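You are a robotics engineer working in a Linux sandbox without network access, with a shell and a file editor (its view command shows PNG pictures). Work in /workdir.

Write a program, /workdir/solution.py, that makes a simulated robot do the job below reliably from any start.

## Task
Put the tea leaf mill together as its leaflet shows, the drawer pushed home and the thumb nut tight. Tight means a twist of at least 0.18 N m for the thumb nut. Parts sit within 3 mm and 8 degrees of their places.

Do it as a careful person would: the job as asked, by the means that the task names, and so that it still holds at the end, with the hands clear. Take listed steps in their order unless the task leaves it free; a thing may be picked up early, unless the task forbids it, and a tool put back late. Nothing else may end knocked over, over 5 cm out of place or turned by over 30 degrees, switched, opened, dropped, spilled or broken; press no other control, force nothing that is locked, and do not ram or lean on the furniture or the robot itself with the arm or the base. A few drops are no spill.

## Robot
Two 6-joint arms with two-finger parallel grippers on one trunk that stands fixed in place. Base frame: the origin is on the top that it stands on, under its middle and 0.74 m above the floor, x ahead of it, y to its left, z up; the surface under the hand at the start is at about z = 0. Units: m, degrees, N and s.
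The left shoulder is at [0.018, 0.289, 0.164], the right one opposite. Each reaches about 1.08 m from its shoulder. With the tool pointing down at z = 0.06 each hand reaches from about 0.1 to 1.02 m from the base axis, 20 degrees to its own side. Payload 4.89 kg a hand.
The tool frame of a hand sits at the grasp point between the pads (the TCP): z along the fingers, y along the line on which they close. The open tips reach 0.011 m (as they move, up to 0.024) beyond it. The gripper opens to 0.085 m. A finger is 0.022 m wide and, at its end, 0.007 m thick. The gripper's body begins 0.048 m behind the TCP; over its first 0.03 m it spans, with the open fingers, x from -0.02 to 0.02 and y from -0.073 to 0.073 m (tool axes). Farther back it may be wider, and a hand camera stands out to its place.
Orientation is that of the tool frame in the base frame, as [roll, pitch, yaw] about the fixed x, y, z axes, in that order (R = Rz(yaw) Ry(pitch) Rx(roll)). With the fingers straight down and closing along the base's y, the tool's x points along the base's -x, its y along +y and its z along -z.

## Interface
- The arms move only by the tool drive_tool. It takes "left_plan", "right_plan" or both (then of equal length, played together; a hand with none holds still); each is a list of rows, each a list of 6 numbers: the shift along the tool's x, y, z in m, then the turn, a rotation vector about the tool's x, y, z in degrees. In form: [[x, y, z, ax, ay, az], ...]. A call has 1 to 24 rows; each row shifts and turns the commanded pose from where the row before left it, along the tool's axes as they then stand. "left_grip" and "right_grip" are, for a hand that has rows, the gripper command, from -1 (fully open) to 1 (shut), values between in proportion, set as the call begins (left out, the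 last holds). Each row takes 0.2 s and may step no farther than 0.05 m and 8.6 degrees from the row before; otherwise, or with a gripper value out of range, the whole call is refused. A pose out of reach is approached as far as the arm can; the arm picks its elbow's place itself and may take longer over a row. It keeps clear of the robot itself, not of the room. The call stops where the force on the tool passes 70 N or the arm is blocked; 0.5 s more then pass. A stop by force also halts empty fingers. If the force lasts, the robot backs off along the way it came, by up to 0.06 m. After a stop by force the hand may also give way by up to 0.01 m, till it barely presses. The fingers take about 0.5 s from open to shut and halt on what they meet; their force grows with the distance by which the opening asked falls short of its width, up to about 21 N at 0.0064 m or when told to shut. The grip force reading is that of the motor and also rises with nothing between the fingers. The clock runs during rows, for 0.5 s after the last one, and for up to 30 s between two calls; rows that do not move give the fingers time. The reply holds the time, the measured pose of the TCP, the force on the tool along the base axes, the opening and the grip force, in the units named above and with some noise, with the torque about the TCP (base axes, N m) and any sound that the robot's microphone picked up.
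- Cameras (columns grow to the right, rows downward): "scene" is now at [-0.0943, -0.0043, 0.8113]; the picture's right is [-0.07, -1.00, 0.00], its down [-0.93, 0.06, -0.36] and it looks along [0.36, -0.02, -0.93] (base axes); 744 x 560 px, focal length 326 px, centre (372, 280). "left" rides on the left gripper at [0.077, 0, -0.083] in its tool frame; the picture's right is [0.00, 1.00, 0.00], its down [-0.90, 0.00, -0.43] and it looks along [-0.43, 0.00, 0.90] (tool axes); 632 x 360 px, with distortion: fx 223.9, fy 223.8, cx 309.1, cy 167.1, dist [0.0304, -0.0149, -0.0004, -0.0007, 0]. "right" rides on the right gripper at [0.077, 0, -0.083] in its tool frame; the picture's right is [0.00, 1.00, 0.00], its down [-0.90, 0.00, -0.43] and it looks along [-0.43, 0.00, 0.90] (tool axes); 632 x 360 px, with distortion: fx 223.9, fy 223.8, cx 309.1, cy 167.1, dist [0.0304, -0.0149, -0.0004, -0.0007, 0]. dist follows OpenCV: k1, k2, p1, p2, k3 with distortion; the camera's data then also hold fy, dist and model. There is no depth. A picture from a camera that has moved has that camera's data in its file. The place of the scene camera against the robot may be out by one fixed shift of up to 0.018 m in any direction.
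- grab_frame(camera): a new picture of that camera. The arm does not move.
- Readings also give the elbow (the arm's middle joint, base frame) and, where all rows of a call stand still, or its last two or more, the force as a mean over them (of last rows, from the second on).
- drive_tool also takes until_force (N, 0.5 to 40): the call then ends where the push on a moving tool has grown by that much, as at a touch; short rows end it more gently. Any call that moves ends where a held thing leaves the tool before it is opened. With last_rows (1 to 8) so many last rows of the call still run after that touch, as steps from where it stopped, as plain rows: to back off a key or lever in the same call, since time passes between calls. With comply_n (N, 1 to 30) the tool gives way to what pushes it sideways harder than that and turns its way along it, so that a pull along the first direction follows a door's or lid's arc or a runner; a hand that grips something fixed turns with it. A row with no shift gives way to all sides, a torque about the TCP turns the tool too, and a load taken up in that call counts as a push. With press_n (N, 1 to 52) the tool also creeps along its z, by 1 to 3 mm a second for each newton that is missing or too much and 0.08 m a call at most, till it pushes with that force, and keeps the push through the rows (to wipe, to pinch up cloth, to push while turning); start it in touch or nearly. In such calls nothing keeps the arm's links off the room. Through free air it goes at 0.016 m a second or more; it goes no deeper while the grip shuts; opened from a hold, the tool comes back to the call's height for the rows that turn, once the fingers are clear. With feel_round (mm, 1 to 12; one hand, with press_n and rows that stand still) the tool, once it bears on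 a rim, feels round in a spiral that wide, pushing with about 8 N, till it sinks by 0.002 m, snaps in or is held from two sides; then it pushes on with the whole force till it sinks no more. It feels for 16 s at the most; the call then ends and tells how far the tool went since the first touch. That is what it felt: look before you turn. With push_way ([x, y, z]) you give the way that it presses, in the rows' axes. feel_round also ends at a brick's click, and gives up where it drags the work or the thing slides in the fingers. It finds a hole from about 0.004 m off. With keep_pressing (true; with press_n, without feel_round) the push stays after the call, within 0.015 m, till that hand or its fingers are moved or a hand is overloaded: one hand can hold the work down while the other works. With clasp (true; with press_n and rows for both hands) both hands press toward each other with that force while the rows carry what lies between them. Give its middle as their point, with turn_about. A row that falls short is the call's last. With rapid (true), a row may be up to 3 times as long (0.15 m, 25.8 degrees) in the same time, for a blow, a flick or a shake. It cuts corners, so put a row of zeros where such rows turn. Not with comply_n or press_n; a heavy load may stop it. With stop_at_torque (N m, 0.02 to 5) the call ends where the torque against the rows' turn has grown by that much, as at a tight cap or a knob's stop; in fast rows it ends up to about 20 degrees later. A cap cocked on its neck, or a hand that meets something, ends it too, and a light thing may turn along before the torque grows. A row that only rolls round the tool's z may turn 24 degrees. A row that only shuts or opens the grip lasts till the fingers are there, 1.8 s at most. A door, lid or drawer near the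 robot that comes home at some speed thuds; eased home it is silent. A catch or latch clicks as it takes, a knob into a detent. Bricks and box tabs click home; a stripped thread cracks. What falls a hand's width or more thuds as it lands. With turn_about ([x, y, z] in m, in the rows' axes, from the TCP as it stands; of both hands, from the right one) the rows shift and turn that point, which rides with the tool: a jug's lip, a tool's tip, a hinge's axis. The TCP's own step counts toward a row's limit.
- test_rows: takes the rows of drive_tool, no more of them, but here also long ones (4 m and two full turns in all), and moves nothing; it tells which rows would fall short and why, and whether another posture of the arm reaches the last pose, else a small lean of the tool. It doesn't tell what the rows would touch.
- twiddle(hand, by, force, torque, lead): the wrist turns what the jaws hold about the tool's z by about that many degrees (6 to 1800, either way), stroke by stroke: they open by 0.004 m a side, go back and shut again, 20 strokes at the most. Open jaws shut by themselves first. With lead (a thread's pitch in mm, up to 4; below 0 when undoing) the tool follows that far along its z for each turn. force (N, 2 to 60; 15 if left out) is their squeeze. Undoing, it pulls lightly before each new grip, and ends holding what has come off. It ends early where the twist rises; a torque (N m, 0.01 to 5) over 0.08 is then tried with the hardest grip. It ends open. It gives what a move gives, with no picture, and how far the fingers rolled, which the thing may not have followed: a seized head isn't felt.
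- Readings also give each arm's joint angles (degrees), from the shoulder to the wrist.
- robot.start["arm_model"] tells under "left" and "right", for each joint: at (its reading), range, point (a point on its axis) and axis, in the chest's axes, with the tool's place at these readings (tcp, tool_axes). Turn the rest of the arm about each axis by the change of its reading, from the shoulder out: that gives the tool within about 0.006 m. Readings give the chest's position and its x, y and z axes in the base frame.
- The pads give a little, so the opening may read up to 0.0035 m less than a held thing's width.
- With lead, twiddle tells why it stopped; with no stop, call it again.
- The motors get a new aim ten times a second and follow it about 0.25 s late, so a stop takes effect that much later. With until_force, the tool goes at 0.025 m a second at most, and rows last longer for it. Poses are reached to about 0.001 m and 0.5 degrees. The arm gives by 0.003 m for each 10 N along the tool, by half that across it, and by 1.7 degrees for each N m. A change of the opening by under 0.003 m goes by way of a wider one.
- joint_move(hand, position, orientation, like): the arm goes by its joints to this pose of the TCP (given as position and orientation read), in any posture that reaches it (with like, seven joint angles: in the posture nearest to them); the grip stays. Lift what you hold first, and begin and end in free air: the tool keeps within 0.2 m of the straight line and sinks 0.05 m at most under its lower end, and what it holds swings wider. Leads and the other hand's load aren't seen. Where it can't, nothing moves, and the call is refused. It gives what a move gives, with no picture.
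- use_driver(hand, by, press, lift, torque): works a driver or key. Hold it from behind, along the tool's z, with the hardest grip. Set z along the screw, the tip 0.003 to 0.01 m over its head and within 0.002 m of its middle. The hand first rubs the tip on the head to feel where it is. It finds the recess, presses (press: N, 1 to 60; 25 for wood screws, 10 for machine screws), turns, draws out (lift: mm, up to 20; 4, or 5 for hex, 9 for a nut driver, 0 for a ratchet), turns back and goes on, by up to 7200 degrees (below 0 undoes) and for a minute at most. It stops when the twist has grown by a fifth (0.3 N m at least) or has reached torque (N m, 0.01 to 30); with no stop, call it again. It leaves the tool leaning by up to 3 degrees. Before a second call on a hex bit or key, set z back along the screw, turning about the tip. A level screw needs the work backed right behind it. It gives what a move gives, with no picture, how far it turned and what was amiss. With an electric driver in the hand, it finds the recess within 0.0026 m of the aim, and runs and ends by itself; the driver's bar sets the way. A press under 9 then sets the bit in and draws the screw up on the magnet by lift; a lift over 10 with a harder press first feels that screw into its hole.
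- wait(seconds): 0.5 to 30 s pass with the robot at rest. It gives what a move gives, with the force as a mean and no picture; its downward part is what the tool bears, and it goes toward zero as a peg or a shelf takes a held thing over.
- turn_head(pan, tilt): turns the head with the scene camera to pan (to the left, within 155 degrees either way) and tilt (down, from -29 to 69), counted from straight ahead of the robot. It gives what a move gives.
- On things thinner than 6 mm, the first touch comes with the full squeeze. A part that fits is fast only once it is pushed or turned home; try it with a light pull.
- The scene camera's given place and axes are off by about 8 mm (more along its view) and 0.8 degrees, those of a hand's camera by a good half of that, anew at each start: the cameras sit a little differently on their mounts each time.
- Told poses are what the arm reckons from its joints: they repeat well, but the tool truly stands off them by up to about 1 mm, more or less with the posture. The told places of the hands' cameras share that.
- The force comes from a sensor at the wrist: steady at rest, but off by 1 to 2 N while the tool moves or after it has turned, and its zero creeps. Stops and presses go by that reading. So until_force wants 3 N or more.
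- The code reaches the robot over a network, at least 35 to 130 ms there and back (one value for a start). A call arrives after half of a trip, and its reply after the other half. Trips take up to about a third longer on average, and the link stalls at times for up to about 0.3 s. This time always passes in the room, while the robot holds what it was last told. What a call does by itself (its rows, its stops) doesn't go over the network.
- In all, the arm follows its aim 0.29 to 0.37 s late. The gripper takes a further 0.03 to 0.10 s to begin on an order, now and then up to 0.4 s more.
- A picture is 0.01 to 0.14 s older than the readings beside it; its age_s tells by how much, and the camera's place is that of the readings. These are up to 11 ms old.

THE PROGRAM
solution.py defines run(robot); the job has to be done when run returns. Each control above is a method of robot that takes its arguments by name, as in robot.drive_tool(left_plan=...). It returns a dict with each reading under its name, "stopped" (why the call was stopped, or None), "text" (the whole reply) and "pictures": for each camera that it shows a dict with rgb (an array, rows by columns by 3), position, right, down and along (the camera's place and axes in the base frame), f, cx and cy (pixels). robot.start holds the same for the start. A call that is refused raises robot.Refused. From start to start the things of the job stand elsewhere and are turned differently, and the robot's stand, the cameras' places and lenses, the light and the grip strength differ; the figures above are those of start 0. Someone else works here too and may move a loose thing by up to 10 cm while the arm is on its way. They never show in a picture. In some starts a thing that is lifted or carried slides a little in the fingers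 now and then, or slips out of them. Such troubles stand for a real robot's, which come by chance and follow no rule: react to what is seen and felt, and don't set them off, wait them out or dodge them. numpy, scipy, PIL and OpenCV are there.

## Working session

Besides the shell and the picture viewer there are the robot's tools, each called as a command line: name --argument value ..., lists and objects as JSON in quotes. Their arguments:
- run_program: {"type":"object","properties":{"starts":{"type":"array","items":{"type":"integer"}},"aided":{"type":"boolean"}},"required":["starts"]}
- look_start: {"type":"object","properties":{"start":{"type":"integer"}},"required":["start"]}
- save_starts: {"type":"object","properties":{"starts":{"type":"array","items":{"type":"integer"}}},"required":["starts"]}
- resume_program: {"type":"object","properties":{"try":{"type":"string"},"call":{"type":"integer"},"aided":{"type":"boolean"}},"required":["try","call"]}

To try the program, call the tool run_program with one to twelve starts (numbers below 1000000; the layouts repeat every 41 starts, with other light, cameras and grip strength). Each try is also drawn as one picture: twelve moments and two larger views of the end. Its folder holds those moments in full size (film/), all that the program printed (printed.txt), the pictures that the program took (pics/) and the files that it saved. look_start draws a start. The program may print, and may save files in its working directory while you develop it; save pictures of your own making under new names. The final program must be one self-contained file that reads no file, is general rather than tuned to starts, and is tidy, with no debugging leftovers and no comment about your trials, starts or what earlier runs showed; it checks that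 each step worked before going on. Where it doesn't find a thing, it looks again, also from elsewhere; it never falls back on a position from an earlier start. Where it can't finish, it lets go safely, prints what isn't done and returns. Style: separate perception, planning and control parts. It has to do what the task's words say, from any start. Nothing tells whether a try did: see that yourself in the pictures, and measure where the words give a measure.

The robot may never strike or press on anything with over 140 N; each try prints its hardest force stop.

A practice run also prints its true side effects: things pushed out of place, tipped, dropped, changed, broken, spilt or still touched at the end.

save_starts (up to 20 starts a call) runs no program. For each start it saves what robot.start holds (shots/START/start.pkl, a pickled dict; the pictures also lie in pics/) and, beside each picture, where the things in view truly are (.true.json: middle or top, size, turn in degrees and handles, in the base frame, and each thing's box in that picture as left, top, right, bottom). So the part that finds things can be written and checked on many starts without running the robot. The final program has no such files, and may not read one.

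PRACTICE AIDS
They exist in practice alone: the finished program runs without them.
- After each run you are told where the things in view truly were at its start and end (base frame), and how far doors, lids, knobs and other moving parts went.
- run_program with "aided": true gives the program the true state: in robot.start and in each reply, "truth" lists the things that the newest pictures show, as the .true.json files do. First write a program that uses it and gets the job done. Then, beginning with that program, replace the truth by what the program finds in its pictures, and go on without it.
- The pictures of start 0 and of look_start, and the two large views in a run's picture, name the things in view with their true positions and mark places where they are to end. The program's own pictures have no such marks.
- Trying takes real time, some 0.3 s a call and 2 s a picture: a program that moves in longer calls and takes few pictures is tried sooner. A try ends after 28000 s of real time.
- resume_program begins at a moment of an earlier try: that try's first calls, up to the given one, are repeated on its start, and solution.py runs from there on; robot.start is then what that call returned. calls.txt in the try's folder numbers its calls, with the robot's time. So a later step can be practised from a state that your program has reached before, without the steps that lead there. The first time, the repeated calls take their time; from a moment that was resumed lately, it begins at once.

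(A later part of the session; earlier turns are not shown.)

```bash
cd /workdir; sed -n 1,290p src/d_planning.py
```

```text
# =============================================================================
# Planning
#
# A hand's state is [x, y, z, yaw, tilt]: the TCP, and the tool turned from
# straight down. The camera is on the side opposite to the yaw, and a positive
# tilt lowers it. The yaw is not wrapped, so it tells how the wrist is wound.
# =============================================================================


SIDES = ("right", "left")  # the right hand first: the wall hems the left one in
OTHER = {"left": "right", "right": "left"}


def tool_axes(states):
    """The tool's axes, as columns, for an array of states."""
    ahead, side = heading(states[..., 3]), heading(states[..., 3] + 90)
    tilt = np.radians(states[..., 4:5])
    return np.stack([-ahead * np.cos(tilt) - UP * np.sin(tilt), side,
                     ahead * np.sin(tilt) - UP * np.cos(tilt)], axis=-1)


def tool_frame(state):
    return Frame(state[:3], tool_axes(np.asarray(state, float)))


def shifted(state, shift):
    return np.asarray(state, float) + np.r_[shift, 0.0, 0.0]


def between(a, b, step=0.012, turn=4.0):
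    """States on the straight way from a to b, both included."""
    count = max(np.linalg.norm(b[:3] - a[:3]) / step, np.linalg.norm(b[3:] - a[3:]) / turn)
    return np.linspace(a, b, int(np.ceil(count)) + 1)


def segment_distance(points, a, b):
    along = np.sum((points - a) * (b - a), axis=-1, keepdims=True) / np.sum((b - a) ** 2, axis=-1, keepdims=True)
    return np.linalg.norm(points - a - np.clip(along, 0, 1) * (b - a), axis=-1)


def box_distance(points, low, high):
    out = np.maximum(np.asarray(low) - points, points - np.asarray(high))
    return np.linalg.norm(np.maximum(out, 0), axis=-1) + np.minimum(out.max(axis=-1), 0)


def leaflet_distance(points):
    x, y, z = np.moveaxis(points, -1, 0)
    front = unit(np.array([-LEAFLET_TOP, LEAFLET_LEAN]))
    back = unit(np.array([LEAFLET_TOP, LEAFLET_DEPTH - LEAFLET_LEAN]))
    profile = np.max([front[0] * x + front[1] * z, back[0] * (x - LEAFLET_DEPTH) + back[1] * z,
                      z - LEAFLET_TOP], axis=0)
    beside = np.abs(y) - LEAFLET_HALF_WIDTH
    return np.hypot(np.maximum(profile, 0), np.maximum(beside, 0)) + np.minimum(np.maximum(profile, beside), 0)


def thing_distance(thing, points):
    """From points in a thing's frame to a simple hull of it."""
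    if thing is LEAFLET:
        return leaflet_distance(points) - 0.007
    if thing is MILL:
        return np.min([box_distance(points, (-0.066, -0.066, 0), (0.066, 0.066, 0.012)),
                       box_distance(points, (-0.055, -0.055, 0), (0.055, 0.055, 0.078)),
                       segment_distance(points, UP * 0.08, UP * (SPINDLE_TIP - 0.004)) - 0.005], axis=0)
    if thing.round:
        rim = np.hypot(points[..., 0], points[..., 1])
        return box_distance(np.stack([rim, points[..., 2]], axis=-1), (-1, 0), (thing.radius, thing.height))
    return box_distance(points, *thing.bounds)


def hand_balls(opening):
    """Balls [x, y, z, radius] that cover the fingers, the gripper and its camera, in the tool frame."""
    tip, half = tip_reach(opening), opening / 2
    balls = [(0, 0, z, 0.041) for z in (-0.105, -0.14, -0.175, -0.21)]
    balls += [(-0.038, 0, -0.1, 0.022), (0.055, 0, -0.105, 0.02), (0.084, 0, -0.097, 0.028)]
    for s in (-1, 1):
        balls += [(x, s * (half + 0.0035), tip - z, 0.005) for x in (-0.007, 0.007) for z in (0.005, 0.014)]
        balls += [(0, s * (half + 0.006), tip - 0.028, 0.013), (0, s * (half + 0.008), tip - 0.048, 0.018),
                  (0, s * (0.04 + 0.18 * opening), -0.062, 0.02), (0, s * 0.02, -0.07, 0.022)]
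    return np.array(balls)


def load_balls(load):
    """Balls that cover a held part, in the tool frame."""
    part, in_tool = load.part, load.in_tool
    low, high = part.bounds
    if part.round:
        radius = min(part.radius, part.height / 2)
        ring = heading(np.arange(0, 360, 45)) * (part.radius - radius) + part.middle
        return np.c_[in_tool(ring), np.full(len(ring), radius * 1.15)]
    radius = (high - low).min() / 2
    grid = itertools.product(*(np.linspace(a + radius, b - radius, int(np.ceil((b - a) / radius / 1.5 - 0.3)))
                               for a, b in zip(low, high)))
    centres = in_tool(list(grid))
    return np.c_[centres, np.full(len(centres), radius * 1.15)]


class Linkage:
    """One arm's links, in the elbow-up posture that it starts in."""

    def __init__(self, model, chest):
        self.base, shoulder, _, elbow, wrist, knuckle, _ = np.array(model["point"]) + chest
        tcp, pointing = np.array(model["tcp"]) + chest, np.array(model["tool_axes"])[2]
        inward = unit(shoulder - self.base)
        self.side = np.sign(self.base[1])
        self.upper_offset, self.fore_offset, self.tool_offset = (np.array([shoulder, elbow, knuckle]) - self.base) @ inward
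        self.upper = np.linalg.norm(np.cross(elbow - shoulder, inward))
        self.fore = np.linalg.norm(wrist - elbow)
        self.tool = (tcp - knuckle) @ pointing
        self.link = np.linalg.norm(tcp - self.tool * pointing - knuckle)
        self.limits = np.delete(model["range"], 2, axis=0)

    def solve(self, states):
        """The joints' slack (degrees; below 0 out of reach) and the links, as (end, end, radius) by name."""
        axes = tool_axes(states)
        pointing = axes[..., 2]
        corner = states[:, :3] - self.tool * pointing
        out = corner - self.base
        span = np.maximum(np.hypot(out[:, 0], out[:, 1]), 1e-6)
        swing = azimuth(out) + self.side * np.degrees(np.arcsin(np.minimum(self.tool_offset / span, 1)))
        ahead, inward = heading(swing), heading(swing - 90 * self.side)
        link = unit(np.cross(inward, pointing)) * self.side
        knuckle = corner - self.link * link
        reach, rise = np.sum((knuckle - self.base) * ahead, axis=1), knuckle[:, 2] - self.base[2]
        far = np.hypot(reach, rise)
        bend = np.arccos(np.clip((far**2 - self.upper**2 - self.fore**2) / (2 * self.upper * self.fore), -1, 1))
        lean = np.arctan2(reach, rise) - np.arctan2(self.fore * np.sin(bend), self.upper + self.fore * np.cos(bend))
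        nod = lean + bend + np.arctan2(link[:, 2], np.sum(link * ahead, axis=1))
        splay = np.degrees(np.arccos(np.clip(np.sum(inward * pointing, axis=1), -1, 1)))
        roll = np.degrees(np.arctan2(np.sum(link * axes[..., 1], axis=1), np.sum(link * -axes[..., 0], axis=1)))
        roll = states[:, 3] - swing + wrap(-roll - states[:, 3] + swing)
        joints = np.c_[-self.side * swing, np.degrees(np.c_[lean, bend, nod]), splay, self.side * roll]
        slack = np.minimum(joints - self.limits[:, 0], self.limits[:, 1] - joints).min(axis=1)
        slack = np.min([slack, np.degrees(bend) - 8, 58 - np.abs(splay - 90),
                        (span - self.tool_offset - 0.025) * 1000], axis=0)
        shoulder = self.base + self.upper_offset * inward
        elbow = shoulder + self.upper * (ahead * np.sin(lean)[:, None] + UP * np.cos(lean)[:, None])
        step = (self.upper_offset - self.fore_offset) * inward
        wrist = knuckle - (self.tool_offset - self.fore_offset) * inward
        base = np.broadcast_to(self.base, shoulder.shape)
        links = {"base": (base * (1, 1, 0), base + 0.02 * UP, 0.063),
                 "shoulder": (base + 0.038 * inward, shoulder + 0.02 * inward, 0.06),
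                 "upper arm": (shoulder, elbow, 0.051),
                 "elbow": (elbow + 0.01 * inward, elbow - step + 0.012 * inward, 0.057),
                 "forearm": (elbow - step, wrist, 0.04),
                 "wrist": (wrist - 0.02 * inward, knuckle, 0.041),
                 "knuckle": (knuckle - 0.01 * link, corner + 0.01 * link, 0.041),
                 "hand": (corner - 0.02 * pointing, corner + 0.13 * pointing, 0.041)}
        return slack, links

    def swing(self, state):
        """The azimuth of the arm's plane, which is the yaw with the wrist at its middle."""
        out = state[:3] - self.tool * tool_axes(state)[:, 2] - self.base
        lead = np.degrees(np.arcsin(min(self.tool_offset / max(np.hypot(*out[:2]), 1e-6), 1)))
        return azimuth(out) + self.side * lead

    def unwound(self, state):
        """The same pose, with the yaw at which the wrist is within half a turn of its middle."""
        state = np.array(state, float)
        swing = self.swing(state)
        state[3] = swing + wrap(state[3] - swing)
        return state


MAST = [(np.array(a), np.array(b), radius) for a, b, radius in (
    ((0.0, 0, 0.0), (0.0, 0, 0.035), 0.056),
    ((0.035, 0, 0.08), (-0.1, 0, 0.085), 0.037),
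    ((-0.01, 0, 0.1), (-0.13, 0, 0.8), 0.018),
    ((-0.11, -0.05, 0.84), (-0.11, 0.05, 0.84), 0.08))]


def arm_capsules(linkage, state):
    """An arm with its hand, as (end, end, radius)."""
    hand = tool_frame(state)
    return [(a[0], b[0], radius) for a, b, radius in linkage.solve(state[None])[1].values()] + [
        (*hand([(0, -0.04, -0.05), (0, 0.04, -0.05)]), 0.04),
        (*hand([(0, -0.04, -0.01), (0, 0.04, -0.01)]), 0.025),
        (*hand([(0, 0, -0.1), (0.084, 0, -0.097)]), 0.03)]


class Space:
    """The room for one hand's moves, with the other arm standing still.

    Gaps are what is left beyond the margins, so any gap of 0 or more will do.
    """

    HAND_MARGIN, LINK_MARGIN = 0.032, 0.042  # from the arms, as the robot itself keeps them
    ROOM_MARGIN = 0.012
    CRUISE_MARGIN, CLOSE_MARGIN = 0.02, 0.003

    def __init__(self, world, linkage, opening, load=None, other_arm=()):
        self.world, self.linkage, self.other_arm = world, linkage, other_arm
        self.balls = hand_balls(opening)
        self.bare = len(self.balls)
        if load is not None:
            self.balls = np.vstack([self.balls, load_balls(load)])

    def gaps(self, states, close=False, touching=()):
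        """The least gap at each state; close work may go low, and among the things it is touching."""
        return self.all_gaps(states, close, touching).min(axis=1)

    def all_gaps(self, states, close=False, touching=()):
        """A row for each state, a column for each obstacle."""
        states = np.atleast_2d(states)
        slack, links = self.linkage.solve(states)
        hand = states[:, None, :3] + np.einsum("nij,bj->nbi", tool_axes(states), self.balls[:, :3])
        points, radii = [hand], [self.balls[:, 3]]
        for name, count in (("hand", 2), ("knuckle", 4), ("wrist", 4), ("forearm", 10),
                            ("elbow", 4), ("upper arm", 10), ("shoulder", 4)):
            a, b, radius = links[name]
            points.append(np.linspace(a, b, count, axis=1))
            radii.append(np.full(count, radius))
        points, radii = np.concatenate(points, axis=1), np.concatenate(radii)
        held, outer = len(self.balls), len(self.balls) + 6
        apart = np.full(len(radii), self.LINK_MARGIN)
        apart[:held], apart[self.bare:held] = self.HAND_MARGIN, self.CLOSE_MARGIN

        def least(distances, margins):
            return (distances - (radii + margins)[:distances.shape[1]]).min(axis=1)

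        gaps = [(slack - 3) / 300, least(self.world.wall - points[..., 1], self.ROOM_MARGIN)]
        gaps += [least(segment_distance(points, a, b) - radius, self.ROOM_MARGIN) for a, b, radius in MAST]
        gaps += [least(segment_distance(points, a, b) - radius, apart) for a, b, radius in self.other_arm]
        for name, count in (("base", outer), ("shoulder", outer), ("upper arm", outer), ("forearm", self.bare)):
            a, b, radius = links[name]
            gaps.append(least(segment_distance(points[:, :count], a[:, None], b[:, None]) - radius, apart))
        gaps.append(least(hand[:, :7, 2], 0.008) if close else least(hand[..., 2], self.world.floor))
        for thing, place in self.world.everything().items():
            if thing not in touching:
                reach = points if thing in (MILL, LEAFLET) else hand
                gaps.append(least(thing_distance(thing, place.local(reach)),
                                  self.CLOSE_MARGIN if close else self.CRUISE_MARGIN))
        return np.transpose(gaps)

    def route(self, start, goal, tries=250):
        """The corners of a clear way from start to goal, or None. It comes no nearer to a thing than its ends do."""
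        if self.gaps(goal, close=True, touching=(MILL, *STEPS))[0] < -0.004:
            return None
        bars = np.minimum(self.all_gaps([start, goal]).min(axis=0), 0) - 0.001

        def clear(a, b):
            return (self.all_gaps(between(a, b)) >= bars).all()

        def length(a, b):
            return max(np.linalg.norm(b[:3] - a[:3]), np.linalg.norm(b[3:] - a[3:]) / 300)

        if clear(start, goal):
            return [goal]
        for height in (max(start[2], goal[2]), 0.25, 0.29, 0.35):
            way = [start, *(np.r_[s[:2], max(s[2], height), s[3:]] for s in (start, goal)), goal]
            if all(clear(a, b) for a, b in zip(way, way[1:])):
                return self._shorten(way, clear)
        random = np.random.default_rng(0)
        trees = ([[start]], [[goal]])
        for attempt in range(tries):
            near = (start, goal)[attempt % 2] + random.normal(0, (0.08, 0.08, 0.05, 25, 8), (12, 5))
            far = random.uniform((0.1, -0.5, 0.12, min(start[3], goal[3]) - 40, 0),
                                 (0.55, 0.5, 0.42, max(start[3], goal[3]) + 40, 0), (12, 5))
            samples = near if attempt % 3 else far
            for sample in samples[(self.all_gaps(samples) >= bars).all(axis=1)][:1]:
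                joined = []
                for tree in trees:
                    nearest = sorted(tree, key=lambda way: length(way[-1], sample))[:3]
                    way = next((way for way in nearest if clear(way[-1], sample)), None)
                    if way is not None:
                        tree.append(way + [sample])
                        joined.append(way)
                if len(joined) == 2:
                    return self._shorten(joined[0] + [sample] + joined[1][::-1], clear)
        return None

    @staticmethod
    def _shorten(way, clear):
        corners, at = [], 0
        while at < len(way) - 1:
            at = next((k for k in range(len(way) - 1, at + 1, -1) if clear(way[at], way[k])), at + 1)
            corners.append(way[at])
        return corners


CAMERA_IN_TOOL = np.array([0.077, 0.0, -0.083])
CLEAR_SIGHT = 11.0  # the angle from the tool's z at which the camera looks past the fingers, with room all round
ALL_YAWS = np.arange(0, 360, 15.0)
PERCH = 0.225  # the height of the TCP from which it looks before it goes down


def viewing_state(target, yaw, slant, distance):
    """The camera looks at the target in the yaw's direction, slanting from straight down; backward if below 0."""
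    camera = target - distance * tool_frame([0, 0, 0, yaw, slant]).R[:, 2]
```

```bash
cd /workdir; sed -n 290,545p src/d_planning.py
```

```text
    camera = target - distance * tool_frame([0, 0, 0, yaw, slant]).R[:, 2]
    tilt = slant - CLEAR_SIGHT
    return np.r_[camera - tool_frame([0, 0, 0, yaw, tilt])(CAMERA_IN_TOOL), yaw, tilt]


def holding_state(hold, place, yaw, tilt):
    """The state that puts the pads on the hold. Tilted pads meet it near their lowest corner."""
    across, _, pointing = tool_frame([0, 0, 0, yaw, tilt]).R.T
    tip = place(hold.point) - 0.0066 * np.clip(tilt / 30, -1, 1) * across * (1, 1, 0) + 0.011 * abs(across[2]) * UP
    return np.r_[tip - tip_reach(hold.width) * pointing, yaw, tilt]


def placing_state(load, goal, yaw=None):
    """The state that stands a held part at the goal. A round part gets the yaw, another the winding nearest to it."""
    up = load.in_tool.R[:, 2]
    tilt = np.degrees(np.arctan2(-up[0], -up[2]))
    if not load.part.round:
        needed = goal.yaw - (tool_frame([0, 0, 0, 0, tilt]) * load.in_tool).yaw
        yaw = needed if yaw is None else yaw + wrap(needed - yaw)
    return np.r_[goal.p - tool_frame([0, 0, 0, yaw, tilt])(load.in_tool.p), yaw, tilt]


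def drawer_states(load, mill, yaw=None, play=0.001):
    """The held drawer before its slot, this far over the slot's floor, and then as far in as the fingers allow."""
    out = placing_state(load, mill * Frame((0, -0.105, DRAWER.seat[2] + play)), yaw)
    return out, shifted(out, mill.R[:, 1] * (-0.08 - mill.local(out[:3])[1]))


def pushing_states(mill, yaw, tilt):
    """Shut fingers behind the knob of the half open drawer, and then on the knob with the drawer home."""
    across, _, pointing = tool_frame([0, 0, 0, yaw, tilt]).R.T
    corner = tip_reach(0) * pointing + 0.011 * across * np.sign(across @ mill.R[:, 1])
    return [np.r_[mill((0, y, 0.029)) - corner, yaw, tilt] for y in (KNOB_HOME - 0.053, KNOB_HOME)]


def backed_off(state, distance):
    return shifted(state, -distance * tool_axes(state)[:, 2])


def raised(state, height):
    return np.r_[state[:2], max(state[2], height), state[3:]]


def from_above(way, height=PERCH):
    """The way, led in to from a perch straight over its first state."""
    return [*np.linspace(raised(way[0], height), way[0], 4)[:-1], *way]


def gape(hold):
    """The opening with which the fingers go round a hold."""
    return min(hold.width + 0.024, FULL_OPENING)


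def slack_grip(hold):
    """The opening with which they let go of it."""
    return min(hold.width + 0.016, FULL_OPENING)


@dataclass
class Choice:
    """A way for one hand (states, the first of them reached through free air), and a rest for the other."""

    side: str
    way: np.ndarray
    rest: np.ndarray
    score: float


@dataclass
class Grasp:
    """How a part is to be taken up, and how it will then sit in the hand."""

    choice: Choice
    load: Load


class Planner:
    """Chooses among ways for the hands."""

    ENOUGH = 0.015  # a gap beyond this is no better

    def __init__(self, world, linkages, states):
        self.world, self.linkages = world, linkages
        self.states = states  # tells a hand's present state

    def imagining(self, moved):
        """A planner for the world with some things elsewhere."""
        return Planner(replace(self.world, places={**self.world.places, **moved}), self.linkages, self.states)

    def space(self, side, opening, load=None, rest=None):
        other = OTHER[side]
        rest = self.states(other) if rest is None else rest
        return Space(self.world, self.linkages[side], opening, load, arm_capsules(self.linkages[other], rest))

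    def rests(self, side):
        """States in which an idle arm may wait, swung to all sides."""
        linkage = self.linkages[side]
        options = []
        for swing in linkage.side * np.array([0, 15, 30, 45, 65, 90, 125, -30, -60, -85]):
            foot = linkage.base * (1, 1, 0) + linkage.tool_offset * heading(swing - 90 * linkage.side)
            options.append([[*(foot + reach * heading(swing) + z * UP), swing, 0] for reach, z in
                            ((0.62, 0.45), (0.48, 0.5), (0.34, 0.45), (0.34, 0.62), (0.26, 0.7))])
        options = np.array(options)
        clear = Space(self.world, linkage, FULL_OPENING).gaps(options.reshape(-1, 5)).reshape(len(options), -1) >= 0
        clear &= (options[..., 0] > -0.25) & (options[..., 0] < 0.72) & (options[..., 1] > -0.8)
        return [states[fine.argmax()] for states, fine in zip(options, clear) if fine.any()]

    def choose(self, side, ways, opening, load=None, close=True, touching=(), costs=0.0):
        """The clearest of the ways, less its cost, or None where none is clear."""
        linkage, other = self.linkages[side], OTHER[side]
        ways = np.array(ways, float)
        for way in ways:
            way[:, 3] += linkage.unwound(way[0])[3] - way[0, 3]
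        costs = costs + 1e-5 * np.abs(ways[:, 0, 3] - self.states(side)[3])

        def scores(space, among):
            gaps = space.gaps(ways[among].reshape(-1, 5), close, touching).reshape(len(among), -1).min(axis=1)
            return np.where(gaps >= 0, np.minimum(gaps, self.ENOUGH) - costs[among], -np.inf)

        among = np.arange(len(ways))
        alone = scores(Space(self.world, linkage, opening, load), among)
        if alone.max() == -np.inf:
            return None
        best, bar = None, -np.inf
        for count, rest in enumerate([self.states(other), *self.rests(other)]):
            bother = 0.006 + 0.0002 * count if count else 0.0
            among = among[alone[among] - bother > bar]
            if not len(among):
                break
            together = scores(self.space(side, opening, load, rest), among) - bother
            if together.max() > bar:
                bar = together.max()
                best = Choice(side, ways[among[together.argmax()]], rest, bar)
        return best

    def viewing(self, side, target, bearing, slant, distance):
        """A state from which the camera looks at the target, as near to this bearing and slant as may be."""
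        changes = list(itertools.product(np.arange(-180, 180, 20), (0, 12), (0, 0.06, 0.14), (0, 180)))
        ways = [[viewing_state(target, bearing + turn + about, (slant - steeper) * (-1 if about else 1), distance + back)]
                for turn, steeper, back, about in changes]
        costs = np.abs(changes) @ (4e-4, 6e-4, 0.1, 1e-5)
        return self.choose(side, ways, FULL_OPENING, self.world.loads.get(side), close=False, costs=costs)

    def grasps(self, side, part, for_fitting):
        """Clear grasps of a part where it stands, the best liked first."""
        place = self.world.places[part]
        for hold in part.holds if for_fitting else part.spare_holds:
            for tilt, yaws in itertools.product(hold.tilts, [[place.yaw + yaw] for yaw in hold.yaws] or [ALL_YAWS]):
                grips = [holding_state(hold, place, yaw, tilt) for yaw in yaws]
                ways = [from_above([backed_off(grip, back) for back in (0.07, 0.045, 0.02, 0)], height)
                        for height in (PERCH, 0.14) for grip in grips]
                choice = self.choose(side, ways, gape(hold), touching=(part,), costs=np.repeat((0, 0.01), len(grips)))
                if choice:
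                    yield Grasp(choice, Load(part, hold, tool_frame(choice.way[-1]).inverse() * place, for_fitting))

    def fitting(self, side, load):
        """The way that brings a held part to its seat."""
        part, seat = load.part, self.world.seat(load.part)
        if part is DRAWER:
            out, inside = drawer_states(load, self.world.places[MILL])
            ways = [from_above([out, inside, *pushing_states(self.world.places[MILL], *out[3:])])]
        elif part is NUT:
            seated = placing_state(load, seat, self.linkages[side].swing(placing_state(load, seat, 0)))
            ways = [from_above([seated + (0, 0, 0, roll, 0) for roll in (0, *range(-150, 151, 30), 0)])]
        else:
            states = [placing_state(load, seat, yaw) for yaw in (ALL_YAWS if part.round else [None])]
            ways = [from_above([state], state[2] + SPINDLE_TIP + 0.03 - part.seat[2]) for state in states]
        return self.choose(side, ways, slack_grip(load.hold), load, touching=(MILL, part, *self.world.fitted))

    def pushing(self):
        """A way that pushes the drawer home."""
        mill = self.world.places[MILL]
        ways = [from_above(pushing_states(mill, mill.yaw + yaw, tilt)) for yaw, tilt in ((90, 0), (-90, -32), (-90, -42))]
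        return first(self.choose(side, ways, 0.0, touching=(MILL, *self.world.fitted)) for side in SIDES)

    def direct(self, part):
        """A grasp from which the part can be fitted, or None."""
        return first(grasp for side in SIDES for grasp in self.grasps(side, part, True) if self.fitting(side, grasp.load))

    def fittable(self, part):
        """Whether there is room at the mill to fit the part, wherever it comes from."""
        return any(self.fitting(side, Load(part, hold, tool_frame(holding_state(hold, Frame(), yaw, tilt)).inverse()))
                   for side in SIDES for hold in part.holds for tilt in hold.tilts for yaw in hold.yaws or (0,))

    def free_spots(self, part):
        """Places on the table with room round them, those near the part and the middle first."""
        spots = np.array(list(itertools.product(np.arange(0.16, 0.5, 0.035), np.arange(-0.35, 0.36, 0.035), [0.01])))
        room = [thing_distance(thing, place.local(spots)) for thing, place in self.world.places.items()
                if thing is not part]
        room += [np.linalg.norm((spots - linkage.base)[:, :2], axis=1) - 0.22 for linkage in self.linkages.values()]
        spots = spots[np.min(room, axis=0) > part.radius + 0.035] * (1, 1, 0)
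        last = self.world.last_seen[part]
        far = np.linalg.norm(spots - last.p, axis=1) + 0.7 * np.linalg.norm(spots - (0.3, 0, 0), axis=1)
        return [Frame.upright(*point, last.yaw + turn) * Frame(-part.middle * (1, 1, 0))
                for point in spots[np.argsort(far)][:25]
                for turn in ((0,) if part.round else (0, 45, -45, 90, -90, 135, -135, 180))]

    def setting_down(self, side, load, spot):
        ways = [from_above([placing_state(load, spot, yaw)]) for yaw in (ALL_YAWS if load.part.round else [None])]
        return self.choose(side, ways, slack_grip(load.hold), load, touching=(load.part,))

    def handy(self, part, spot):
        """Whether the part could be fitted from this spot, with room to spare."""
        grasp = self.imagining({part: spot}).direct(part)
        return grasp is not None and grasp.choice.score > 0.004

    def parking(self, side, load):
        """A way to set a held part down, if possible where it is handy."""
        options = ((spot, self.setting_down(side, load, spot)) for spot in self.free_spots(load.part))
        anywhere = None
        for spot, choice in options:
            if choice and self.handy(load.part, spot):
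                return choice
            anywhere = anywhere or choice
        return anywhere

    def relay(self, part):
        """A grasp that takes the part from an awkward place to a handy one, or None."""
        grasps = [grasp for side in SIDES for grasp in itertools.islice(self.grasps(side, part, False), 3)]
        grasps.sort(key=lambda grasp: (grasp.choice.side != SIDES[0]) * 0.01 - min(grasp.choice.score, 0.008))
        for spot in self.free_spots(part) if grasps else ():
            grasp = first(grasp for grasp in grasps if self.setting_down(grasp.choice.side, grasp.load, spot))
            if grasp and self.handy(part, spot):
                return grasp
        return None

    def mill_move(self, parts):
        """The way that turns the mill by its spindle, and shifts it a little if need be, till these parts can be fitted."""
        mill, hold = self.world.places[MILL], MILL.holds[0]
        shifts = [np.zeros(3), *(heading(np.arange(0, 360, 45)) * 0.035)]
        moves = sorted(itertools.product((0, 25, -25, 50, -50, 80, -80, 110, -110, 145, -145, 180, -180), shifts),
                       key=lambda move: abs(move[0]) + 2000 * np.linalg.norm(move[1]))
        for turn, shift in moves[1:] if HOPPER not in self.world.fitted else ():
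            steps = np.linspace(0, 1, 3 + abs(turn) // 12)
            places = [Frame.upright(*(mill.p + shift * k), mill.yaw + turn * k) for k in steps]
            there = self.imagining({MILL: places[-1]})
            if not self._mill_passes(places) or not all(there.fittable(part) for part in parts):
                continue
            ways = []
            for yaw in ALL_YAWS:
                grips = [holding_state(hold, place, yaw + turn * k, 0) for place, k in zip(places, steps)]
                ways.append([raised(grips[0], PERCH), *grips, raised(grips[-1], PERCH)])
            choice = first(self.choose(side, ways, gape(hold), touching=(MILL, *self.world.fitted)) for side in SIDES)
            if choice:
                return choice
        return None

    def _mill_passes(self, places):
        corners = np.array(square(0.066, 0.012))
        outline = np.concatenate([np.linspace(a, b, 12) for a, b in zip(corners, np.roll(corners, 1, axis=0))])
        points = np.array([place(outline) for place in places])
        gaps = [thing_distance(thing, place.local(points)) for thing, place in self.world.places.items()
                if thing is not MILL]
        gaps += [segment_distance(points, a, b) - radius for a, b, radius in MAST]
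        gaps = np.min(gaps, axis=(0, 2))
        return gaps.min() >= min(0.008, gaps[0] - 0.001)
```

```bash
cd /workdir; cat src/e_control.py
```

```text
# =============================================================================
# Control
# =============================================================================


class Setback(Exception):
    """A step did not go as planned."""


def expect(condition, otherwise):
    if not condition:
        raise Setback(otherwise)
    return condition


class Link:
    """Calls the robot and keeps its newest readings."""

    def __init__(self, robot):
        self.robot, self.readings = robot, robot.start

    def call(self, control, **arguments):
        self.readings = getattr(self.robot, control)(**arguments)
        return self.readings


class Arm:
    """Moves one hand along straight ways, by touch where asked."""

    MAX_ROWS = 24
    LAST_STEP = 0.002  # a short last row ends a move calmly and exactly
    STILL = [0.0] * 6

    def __init__(self, link, side, linkage):
        self.link, self.side, self.linkage = link, side, linkage

    def reading(self, name):
        return self.link.readings[f"{self.side}_{name}"]

    @property
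    def opening(self):
        return self.reading("opening")

    @property
    def frame(self):
        return Frame(self.reading("position"),
                     Rotation.from_euler("xyz", self.reading("orientation"), degrees=True).as_matrix())

    @property
    def state(self):
        frame = self.frame
        yaw = azimuth(frame.R[:, 1]) - 90
        tilt = np.degrees(np.arctan2(frame.R[:, 2] @ heading(yaw), -frame.R[2, 2]))
        return self.linkage.unwound([*frame.p, yaw, tilt])

    def drive(self, rows, **options):
        if "grip" in options:
            options[f"{self.side}_grip"] = options.pop("grip")
        return self.link.call("drive_tool", **{f"{self.side}_plan": rows}, **options)

    def rows_to(self, goal, step=0.04):
        states = between(self.state, np.asarray(goal, float), step, turn=8.0)
        before = states[max(len(states) - 2, 0)]
        left = max(np.linalg.norm((goal - before)[:3]), np.linalg.norm((goal - before)[3:]) / 400)
        if left > 1.5 * self.LAST_STEP:
            states = np.insert(states, -1, goal + (before - goal) * self.LAST_STEP / left, axis=0)
        frames = [self.frame] + [tool_frame(state) for state in states[1:]]
        steps = [a.inverse() * b for a, b in zip(frames, frames[1:])]
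        return [[*map(float, s.p), *map(float, Rotation.from_matrix(s.R).as_rotvec(degrees=True))]
                for s in steps] or [self.STILL]

    def move(self, goal, step=0.04):
        """Goes straight to the state through free air."""
        for _ in range(4):
            rows = self.rows_to(goal, step)
            stopped = self.drive(rows[:self.MAX_ROWS])["stopped"]
            expect(not stopped, stopped)
            if len(rows) <= self.MAX_ROWS:
                break
        miss = self.state - goal
        expect(np.linalg.norm(miss[:3]) < 0.007 and np.abs(miss[3:]).max() < 2, "the arm fell short")

    def feel(self, goal, force=5.0):
        """Goes slowly toward the state till it meets something; tells whether it did."""
        for _ in range(4):
            rows = self.rows_to(goal, step=0.005)
            stopped = self.drive(rows[:self.MAX_ROWS], until_force=force)["stopped"]
            if stopped or len(rows) <= self.MAX_ROWS:
                return bool(stopped)
        return False

    def feel_round(self):
        """Feels round for the way down, with a light push."""
        self.drive([self.STILL] * 2, press_n=8, feel_round=3, push_way=[*map(float, -self.frame.R[2])])

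    def holds(self, hold):
        return abs(self.opening + 0.0005 - hold.width) < 0.0032

    def open(self, opening=FULL_OPENING):
        command = float(np.interp(opening, [0.0, 0.0177, 0.0297, 0.0423, 0.0552, 0.0683, 0.085],
                                  [1.0, 0.6, 0.3, 0.0, -0.3, -0.6, -1.0]))
        self.drive([self.STILL] * 2, grip=command)

    def shut(self):
        self.drive([self.STILL] * 3, grip=1.0)


class Hands:
    """Brings the two hands about the room, each out of the other's way."""

    def __init__(self, link, world):
        model, chest = link.readings["arm_model"], np.array(link.readings["chest position"])
        linkages = {side: Linkage(model[side], chest) for side in SIDES}
        self.world = world
        self.arms = {side: Arm(link, side, linkages[side]) for side in SIDES}
        self.planner = Planner(world, linkages, lambda side: self.arms[side].state)

    def space(self, side, rest=None):
        return self.planner.space(side, self.arms[side].opening, self.world.loads.get(side), rest)

    def travel(self, side, goal, tries=250):
        """Goes to the state by a clear way; tells whether there was one."""
        arm = self.arms[side]
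        corners = self.space(side).route(arm.state, arm.linkage.unwound(goal), tries)
        for corner in corners or ():
            arm.move(corner, 0.025 if side in self.world.loads else 0.04)
        return corners is not None

    def retire(self, side, other_state=None):
        """Takes a hand up to a rest that leaves room for the other arm in this state."""
        space = self.space(side, other_state)
        return any(space.gaps(rest)[0] >= 0 and self.travel(side, rest, 60) for rest in self.planner.rests(side))

    def reach(self, choice):
        """Clears the other arm away and goes to the first state of the chosen way. Returns the arm."""
        other = OTHER[choice.side]
        if np.linalg.norm(self.arms[other].state[:3] - choice.rest[:3]) > 0.01:
            expect(self.travel(other, choice.rest, 30)
                   or self.retire(choice.side, choice.rest) and self.travel(other, choice.rest),
                   "there is no clear way for the idle arm")
        expect(self.travel(choice.side, choice.way[0])
               or self.retire(choice.side) and self.travel(choice.side, choice.way[0]), "there is no clear way")
        return self.arms[choice.side]

    def check_way(self, side, states, touching):
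        """That a way, from where the hand is, is still clear."""
        way = [self.arms[side].state, *states]
        states = np.vstack([between(a, b) for a, b in zip(way, way[1:])])
        expect(self.space(side).gaps(states, True, touching).min() > -0.003, "something is in the way")


class Eyes:
    """Takes pictures with the hands' cameras and keeps the world up to date with them."""

    def __init__(self, link, hands, world):
        self.link, self.hands, self.world = link, hands, world
        self.mounts = dict.fromkeys(SIDES)  # how each camera truly sits, once that is known

    def view(self, side):
        arm, other = self.hands.arms[side], self.hands.arms[OTHER[side]]
        capsules = [*MAST, *arm_capsules(arm.linkage, arm.state)[:6], *arm_capsules(other.linkage, other.state)]
        picture = self.link.robot.grab_frame(camera=side)["pictures"][side]
        return View(picture, arm.frame, arm.opening, capsules, self.mounts[side])

    def look(self, side):
        """Takes in a new view and returns it, with the things that it shows."""
        view, load, held = self.view(side), self.world.loads.get(side), []
        if load:
            firm, slid = follow_load(view, load)
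            held = [slid if slid.support > firm.support + 0.1 else firm]
            load.in_tool = view.hand.inverse() * held[0].place
        return view, take_in(self.world, view, held)

    def see(self, side, thing, within=0.012):
        """Looks for a thing that should be in view, and insists that it is still much where it was."""
        before = self.world.places[thing]
        view, shown = self.look(side)
        if thing not in shown:
            self.world.places.pop(thing, None)
        change = before.inverse() * expect(shown.get(thing), f"the {thing.name} is not where it was").place
        expect(np.linalg.norm(change.p[:2]) < within and (thing.round or abs(change.yaw) < 6), f"the {thing.name} has moved")
        return view

    def look_from(self, side, target, bearing, slant, distance):
        """Like look, from a state as near to this as may be; None where there is none."""
        choice = self.hands.planner.viewing(side, target, bearing, slant, distance)
        if choice is None:
            return None, {}
        self.hands.reach(choice)
        return self.look(side)

    def survey(self):
        """Finds the table, the wall, the leaflet and the things of the job from high above."""
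        world, arms = self.world, self.hands.arms
        extent = max(max(a[1], b[1]) + radius for a, b, radius in arm_capsules(arms["left"].linkage, arms["left"].state))
        world.wall = max(world.wall, extent + 0.015)
        for arm in arms.values():
            arm.move(raised(arm.state, 0.44))
        views = []
        for (x, tilt), side in itertools.product(((0.38, 20), (0.335, -20)), reversed(SIDES)):
            if self.hands.travel(side, [x, 0.25 * arms[side].linkage.side, 0.49, 0, tilt]):
                views.append(self.view(side))
        bounds = np.array([view.table_bounds() for view in expect(views, "no lookout can be reached")])
        world.table = np.array([bounds[:, 0].min(axis=0), bounds[:, 1].max(axis=0)])
        world.wall = max(world.wall, np.median(bounds[:, 1, 1]) + 0.005)
        world.put(LEAFLET, expect(find_leaflet(views), "the leaflet is not to be seen"))
        for view in views:
            take_in(world, view)

    def seek(self, thing):
        """Looks for a thing from all sides of where it was last seen, and then all over the table."""
        last = self.world.last_seen.get(thing)
        lookouts = [(last.p, bearing, 20, 0.36) for bearing in (0, 120, -120)] if last else []
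        lookouts += [(np.array([x, y, 0]), azimuth(np.array([x - 0.25, y])), 15, 0.42)
                     for x in (0.3, 0.08, 0.6) for y in (0, -0.35, 0.35)]
        for lookout in lookouts:
            for side in SIDES:
                view, shown = self.look_from(side, *lookout)
                if thing in shown:
                    return
                if view:
                    break
        raise Setback(f"the {thing.name} is not to be found")

    def calibrate(self, side):
        """Finds how a camera truly sits, from views of the mill across its four corners."""
        mill, views = self.world.places[MILL], []
        for turn, distance in ((45, 0.25), (135, 0.3), (225, 0.25), (315, 0.3)):
            view, shown = self.look_from(side, mill((0, 0, 0.08)), mill.yaw + turn, 35, distance)
            if MILL in shown:
                expect(np.linalg.norm(shown[MILL].place.p - mill.p) < 0.035, "the mill has moved")
                views.append(view)
        self.mounts[side] = expect(len(views) >= 3 and calibrate(self.world, views), "the views of the mill do not agree")
        return views

    def find_front(self, views=()):
        """Looks at the mill's sides till it is plain which of them has the slot."""
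        world = self.world
        signs = [slot_signs(view, world.places[MILL]) for view in views]
        for turn in (90, 45, 225, 135, 315, 0, 180, 270):
            if front_of(signs) is None:
                mill = expect(world.places.get(MILL), "the mill has gone")
                view, shown = self.look_from(SIDES[0], mill((0, 0, 0.05)), mill.yaw + turn, 42, 0.3)
                signs += [slot_signs(view, world.places[MILL])] if MILL in shown else []
        expect(front_of(signs) is not None, "the drawer's slot is not to be seen")
        world.put(MILL, world.places[MILL] * Frame.upright(0, 0, 0, 90 * front_of(signs)))
        world.front_known = True
```

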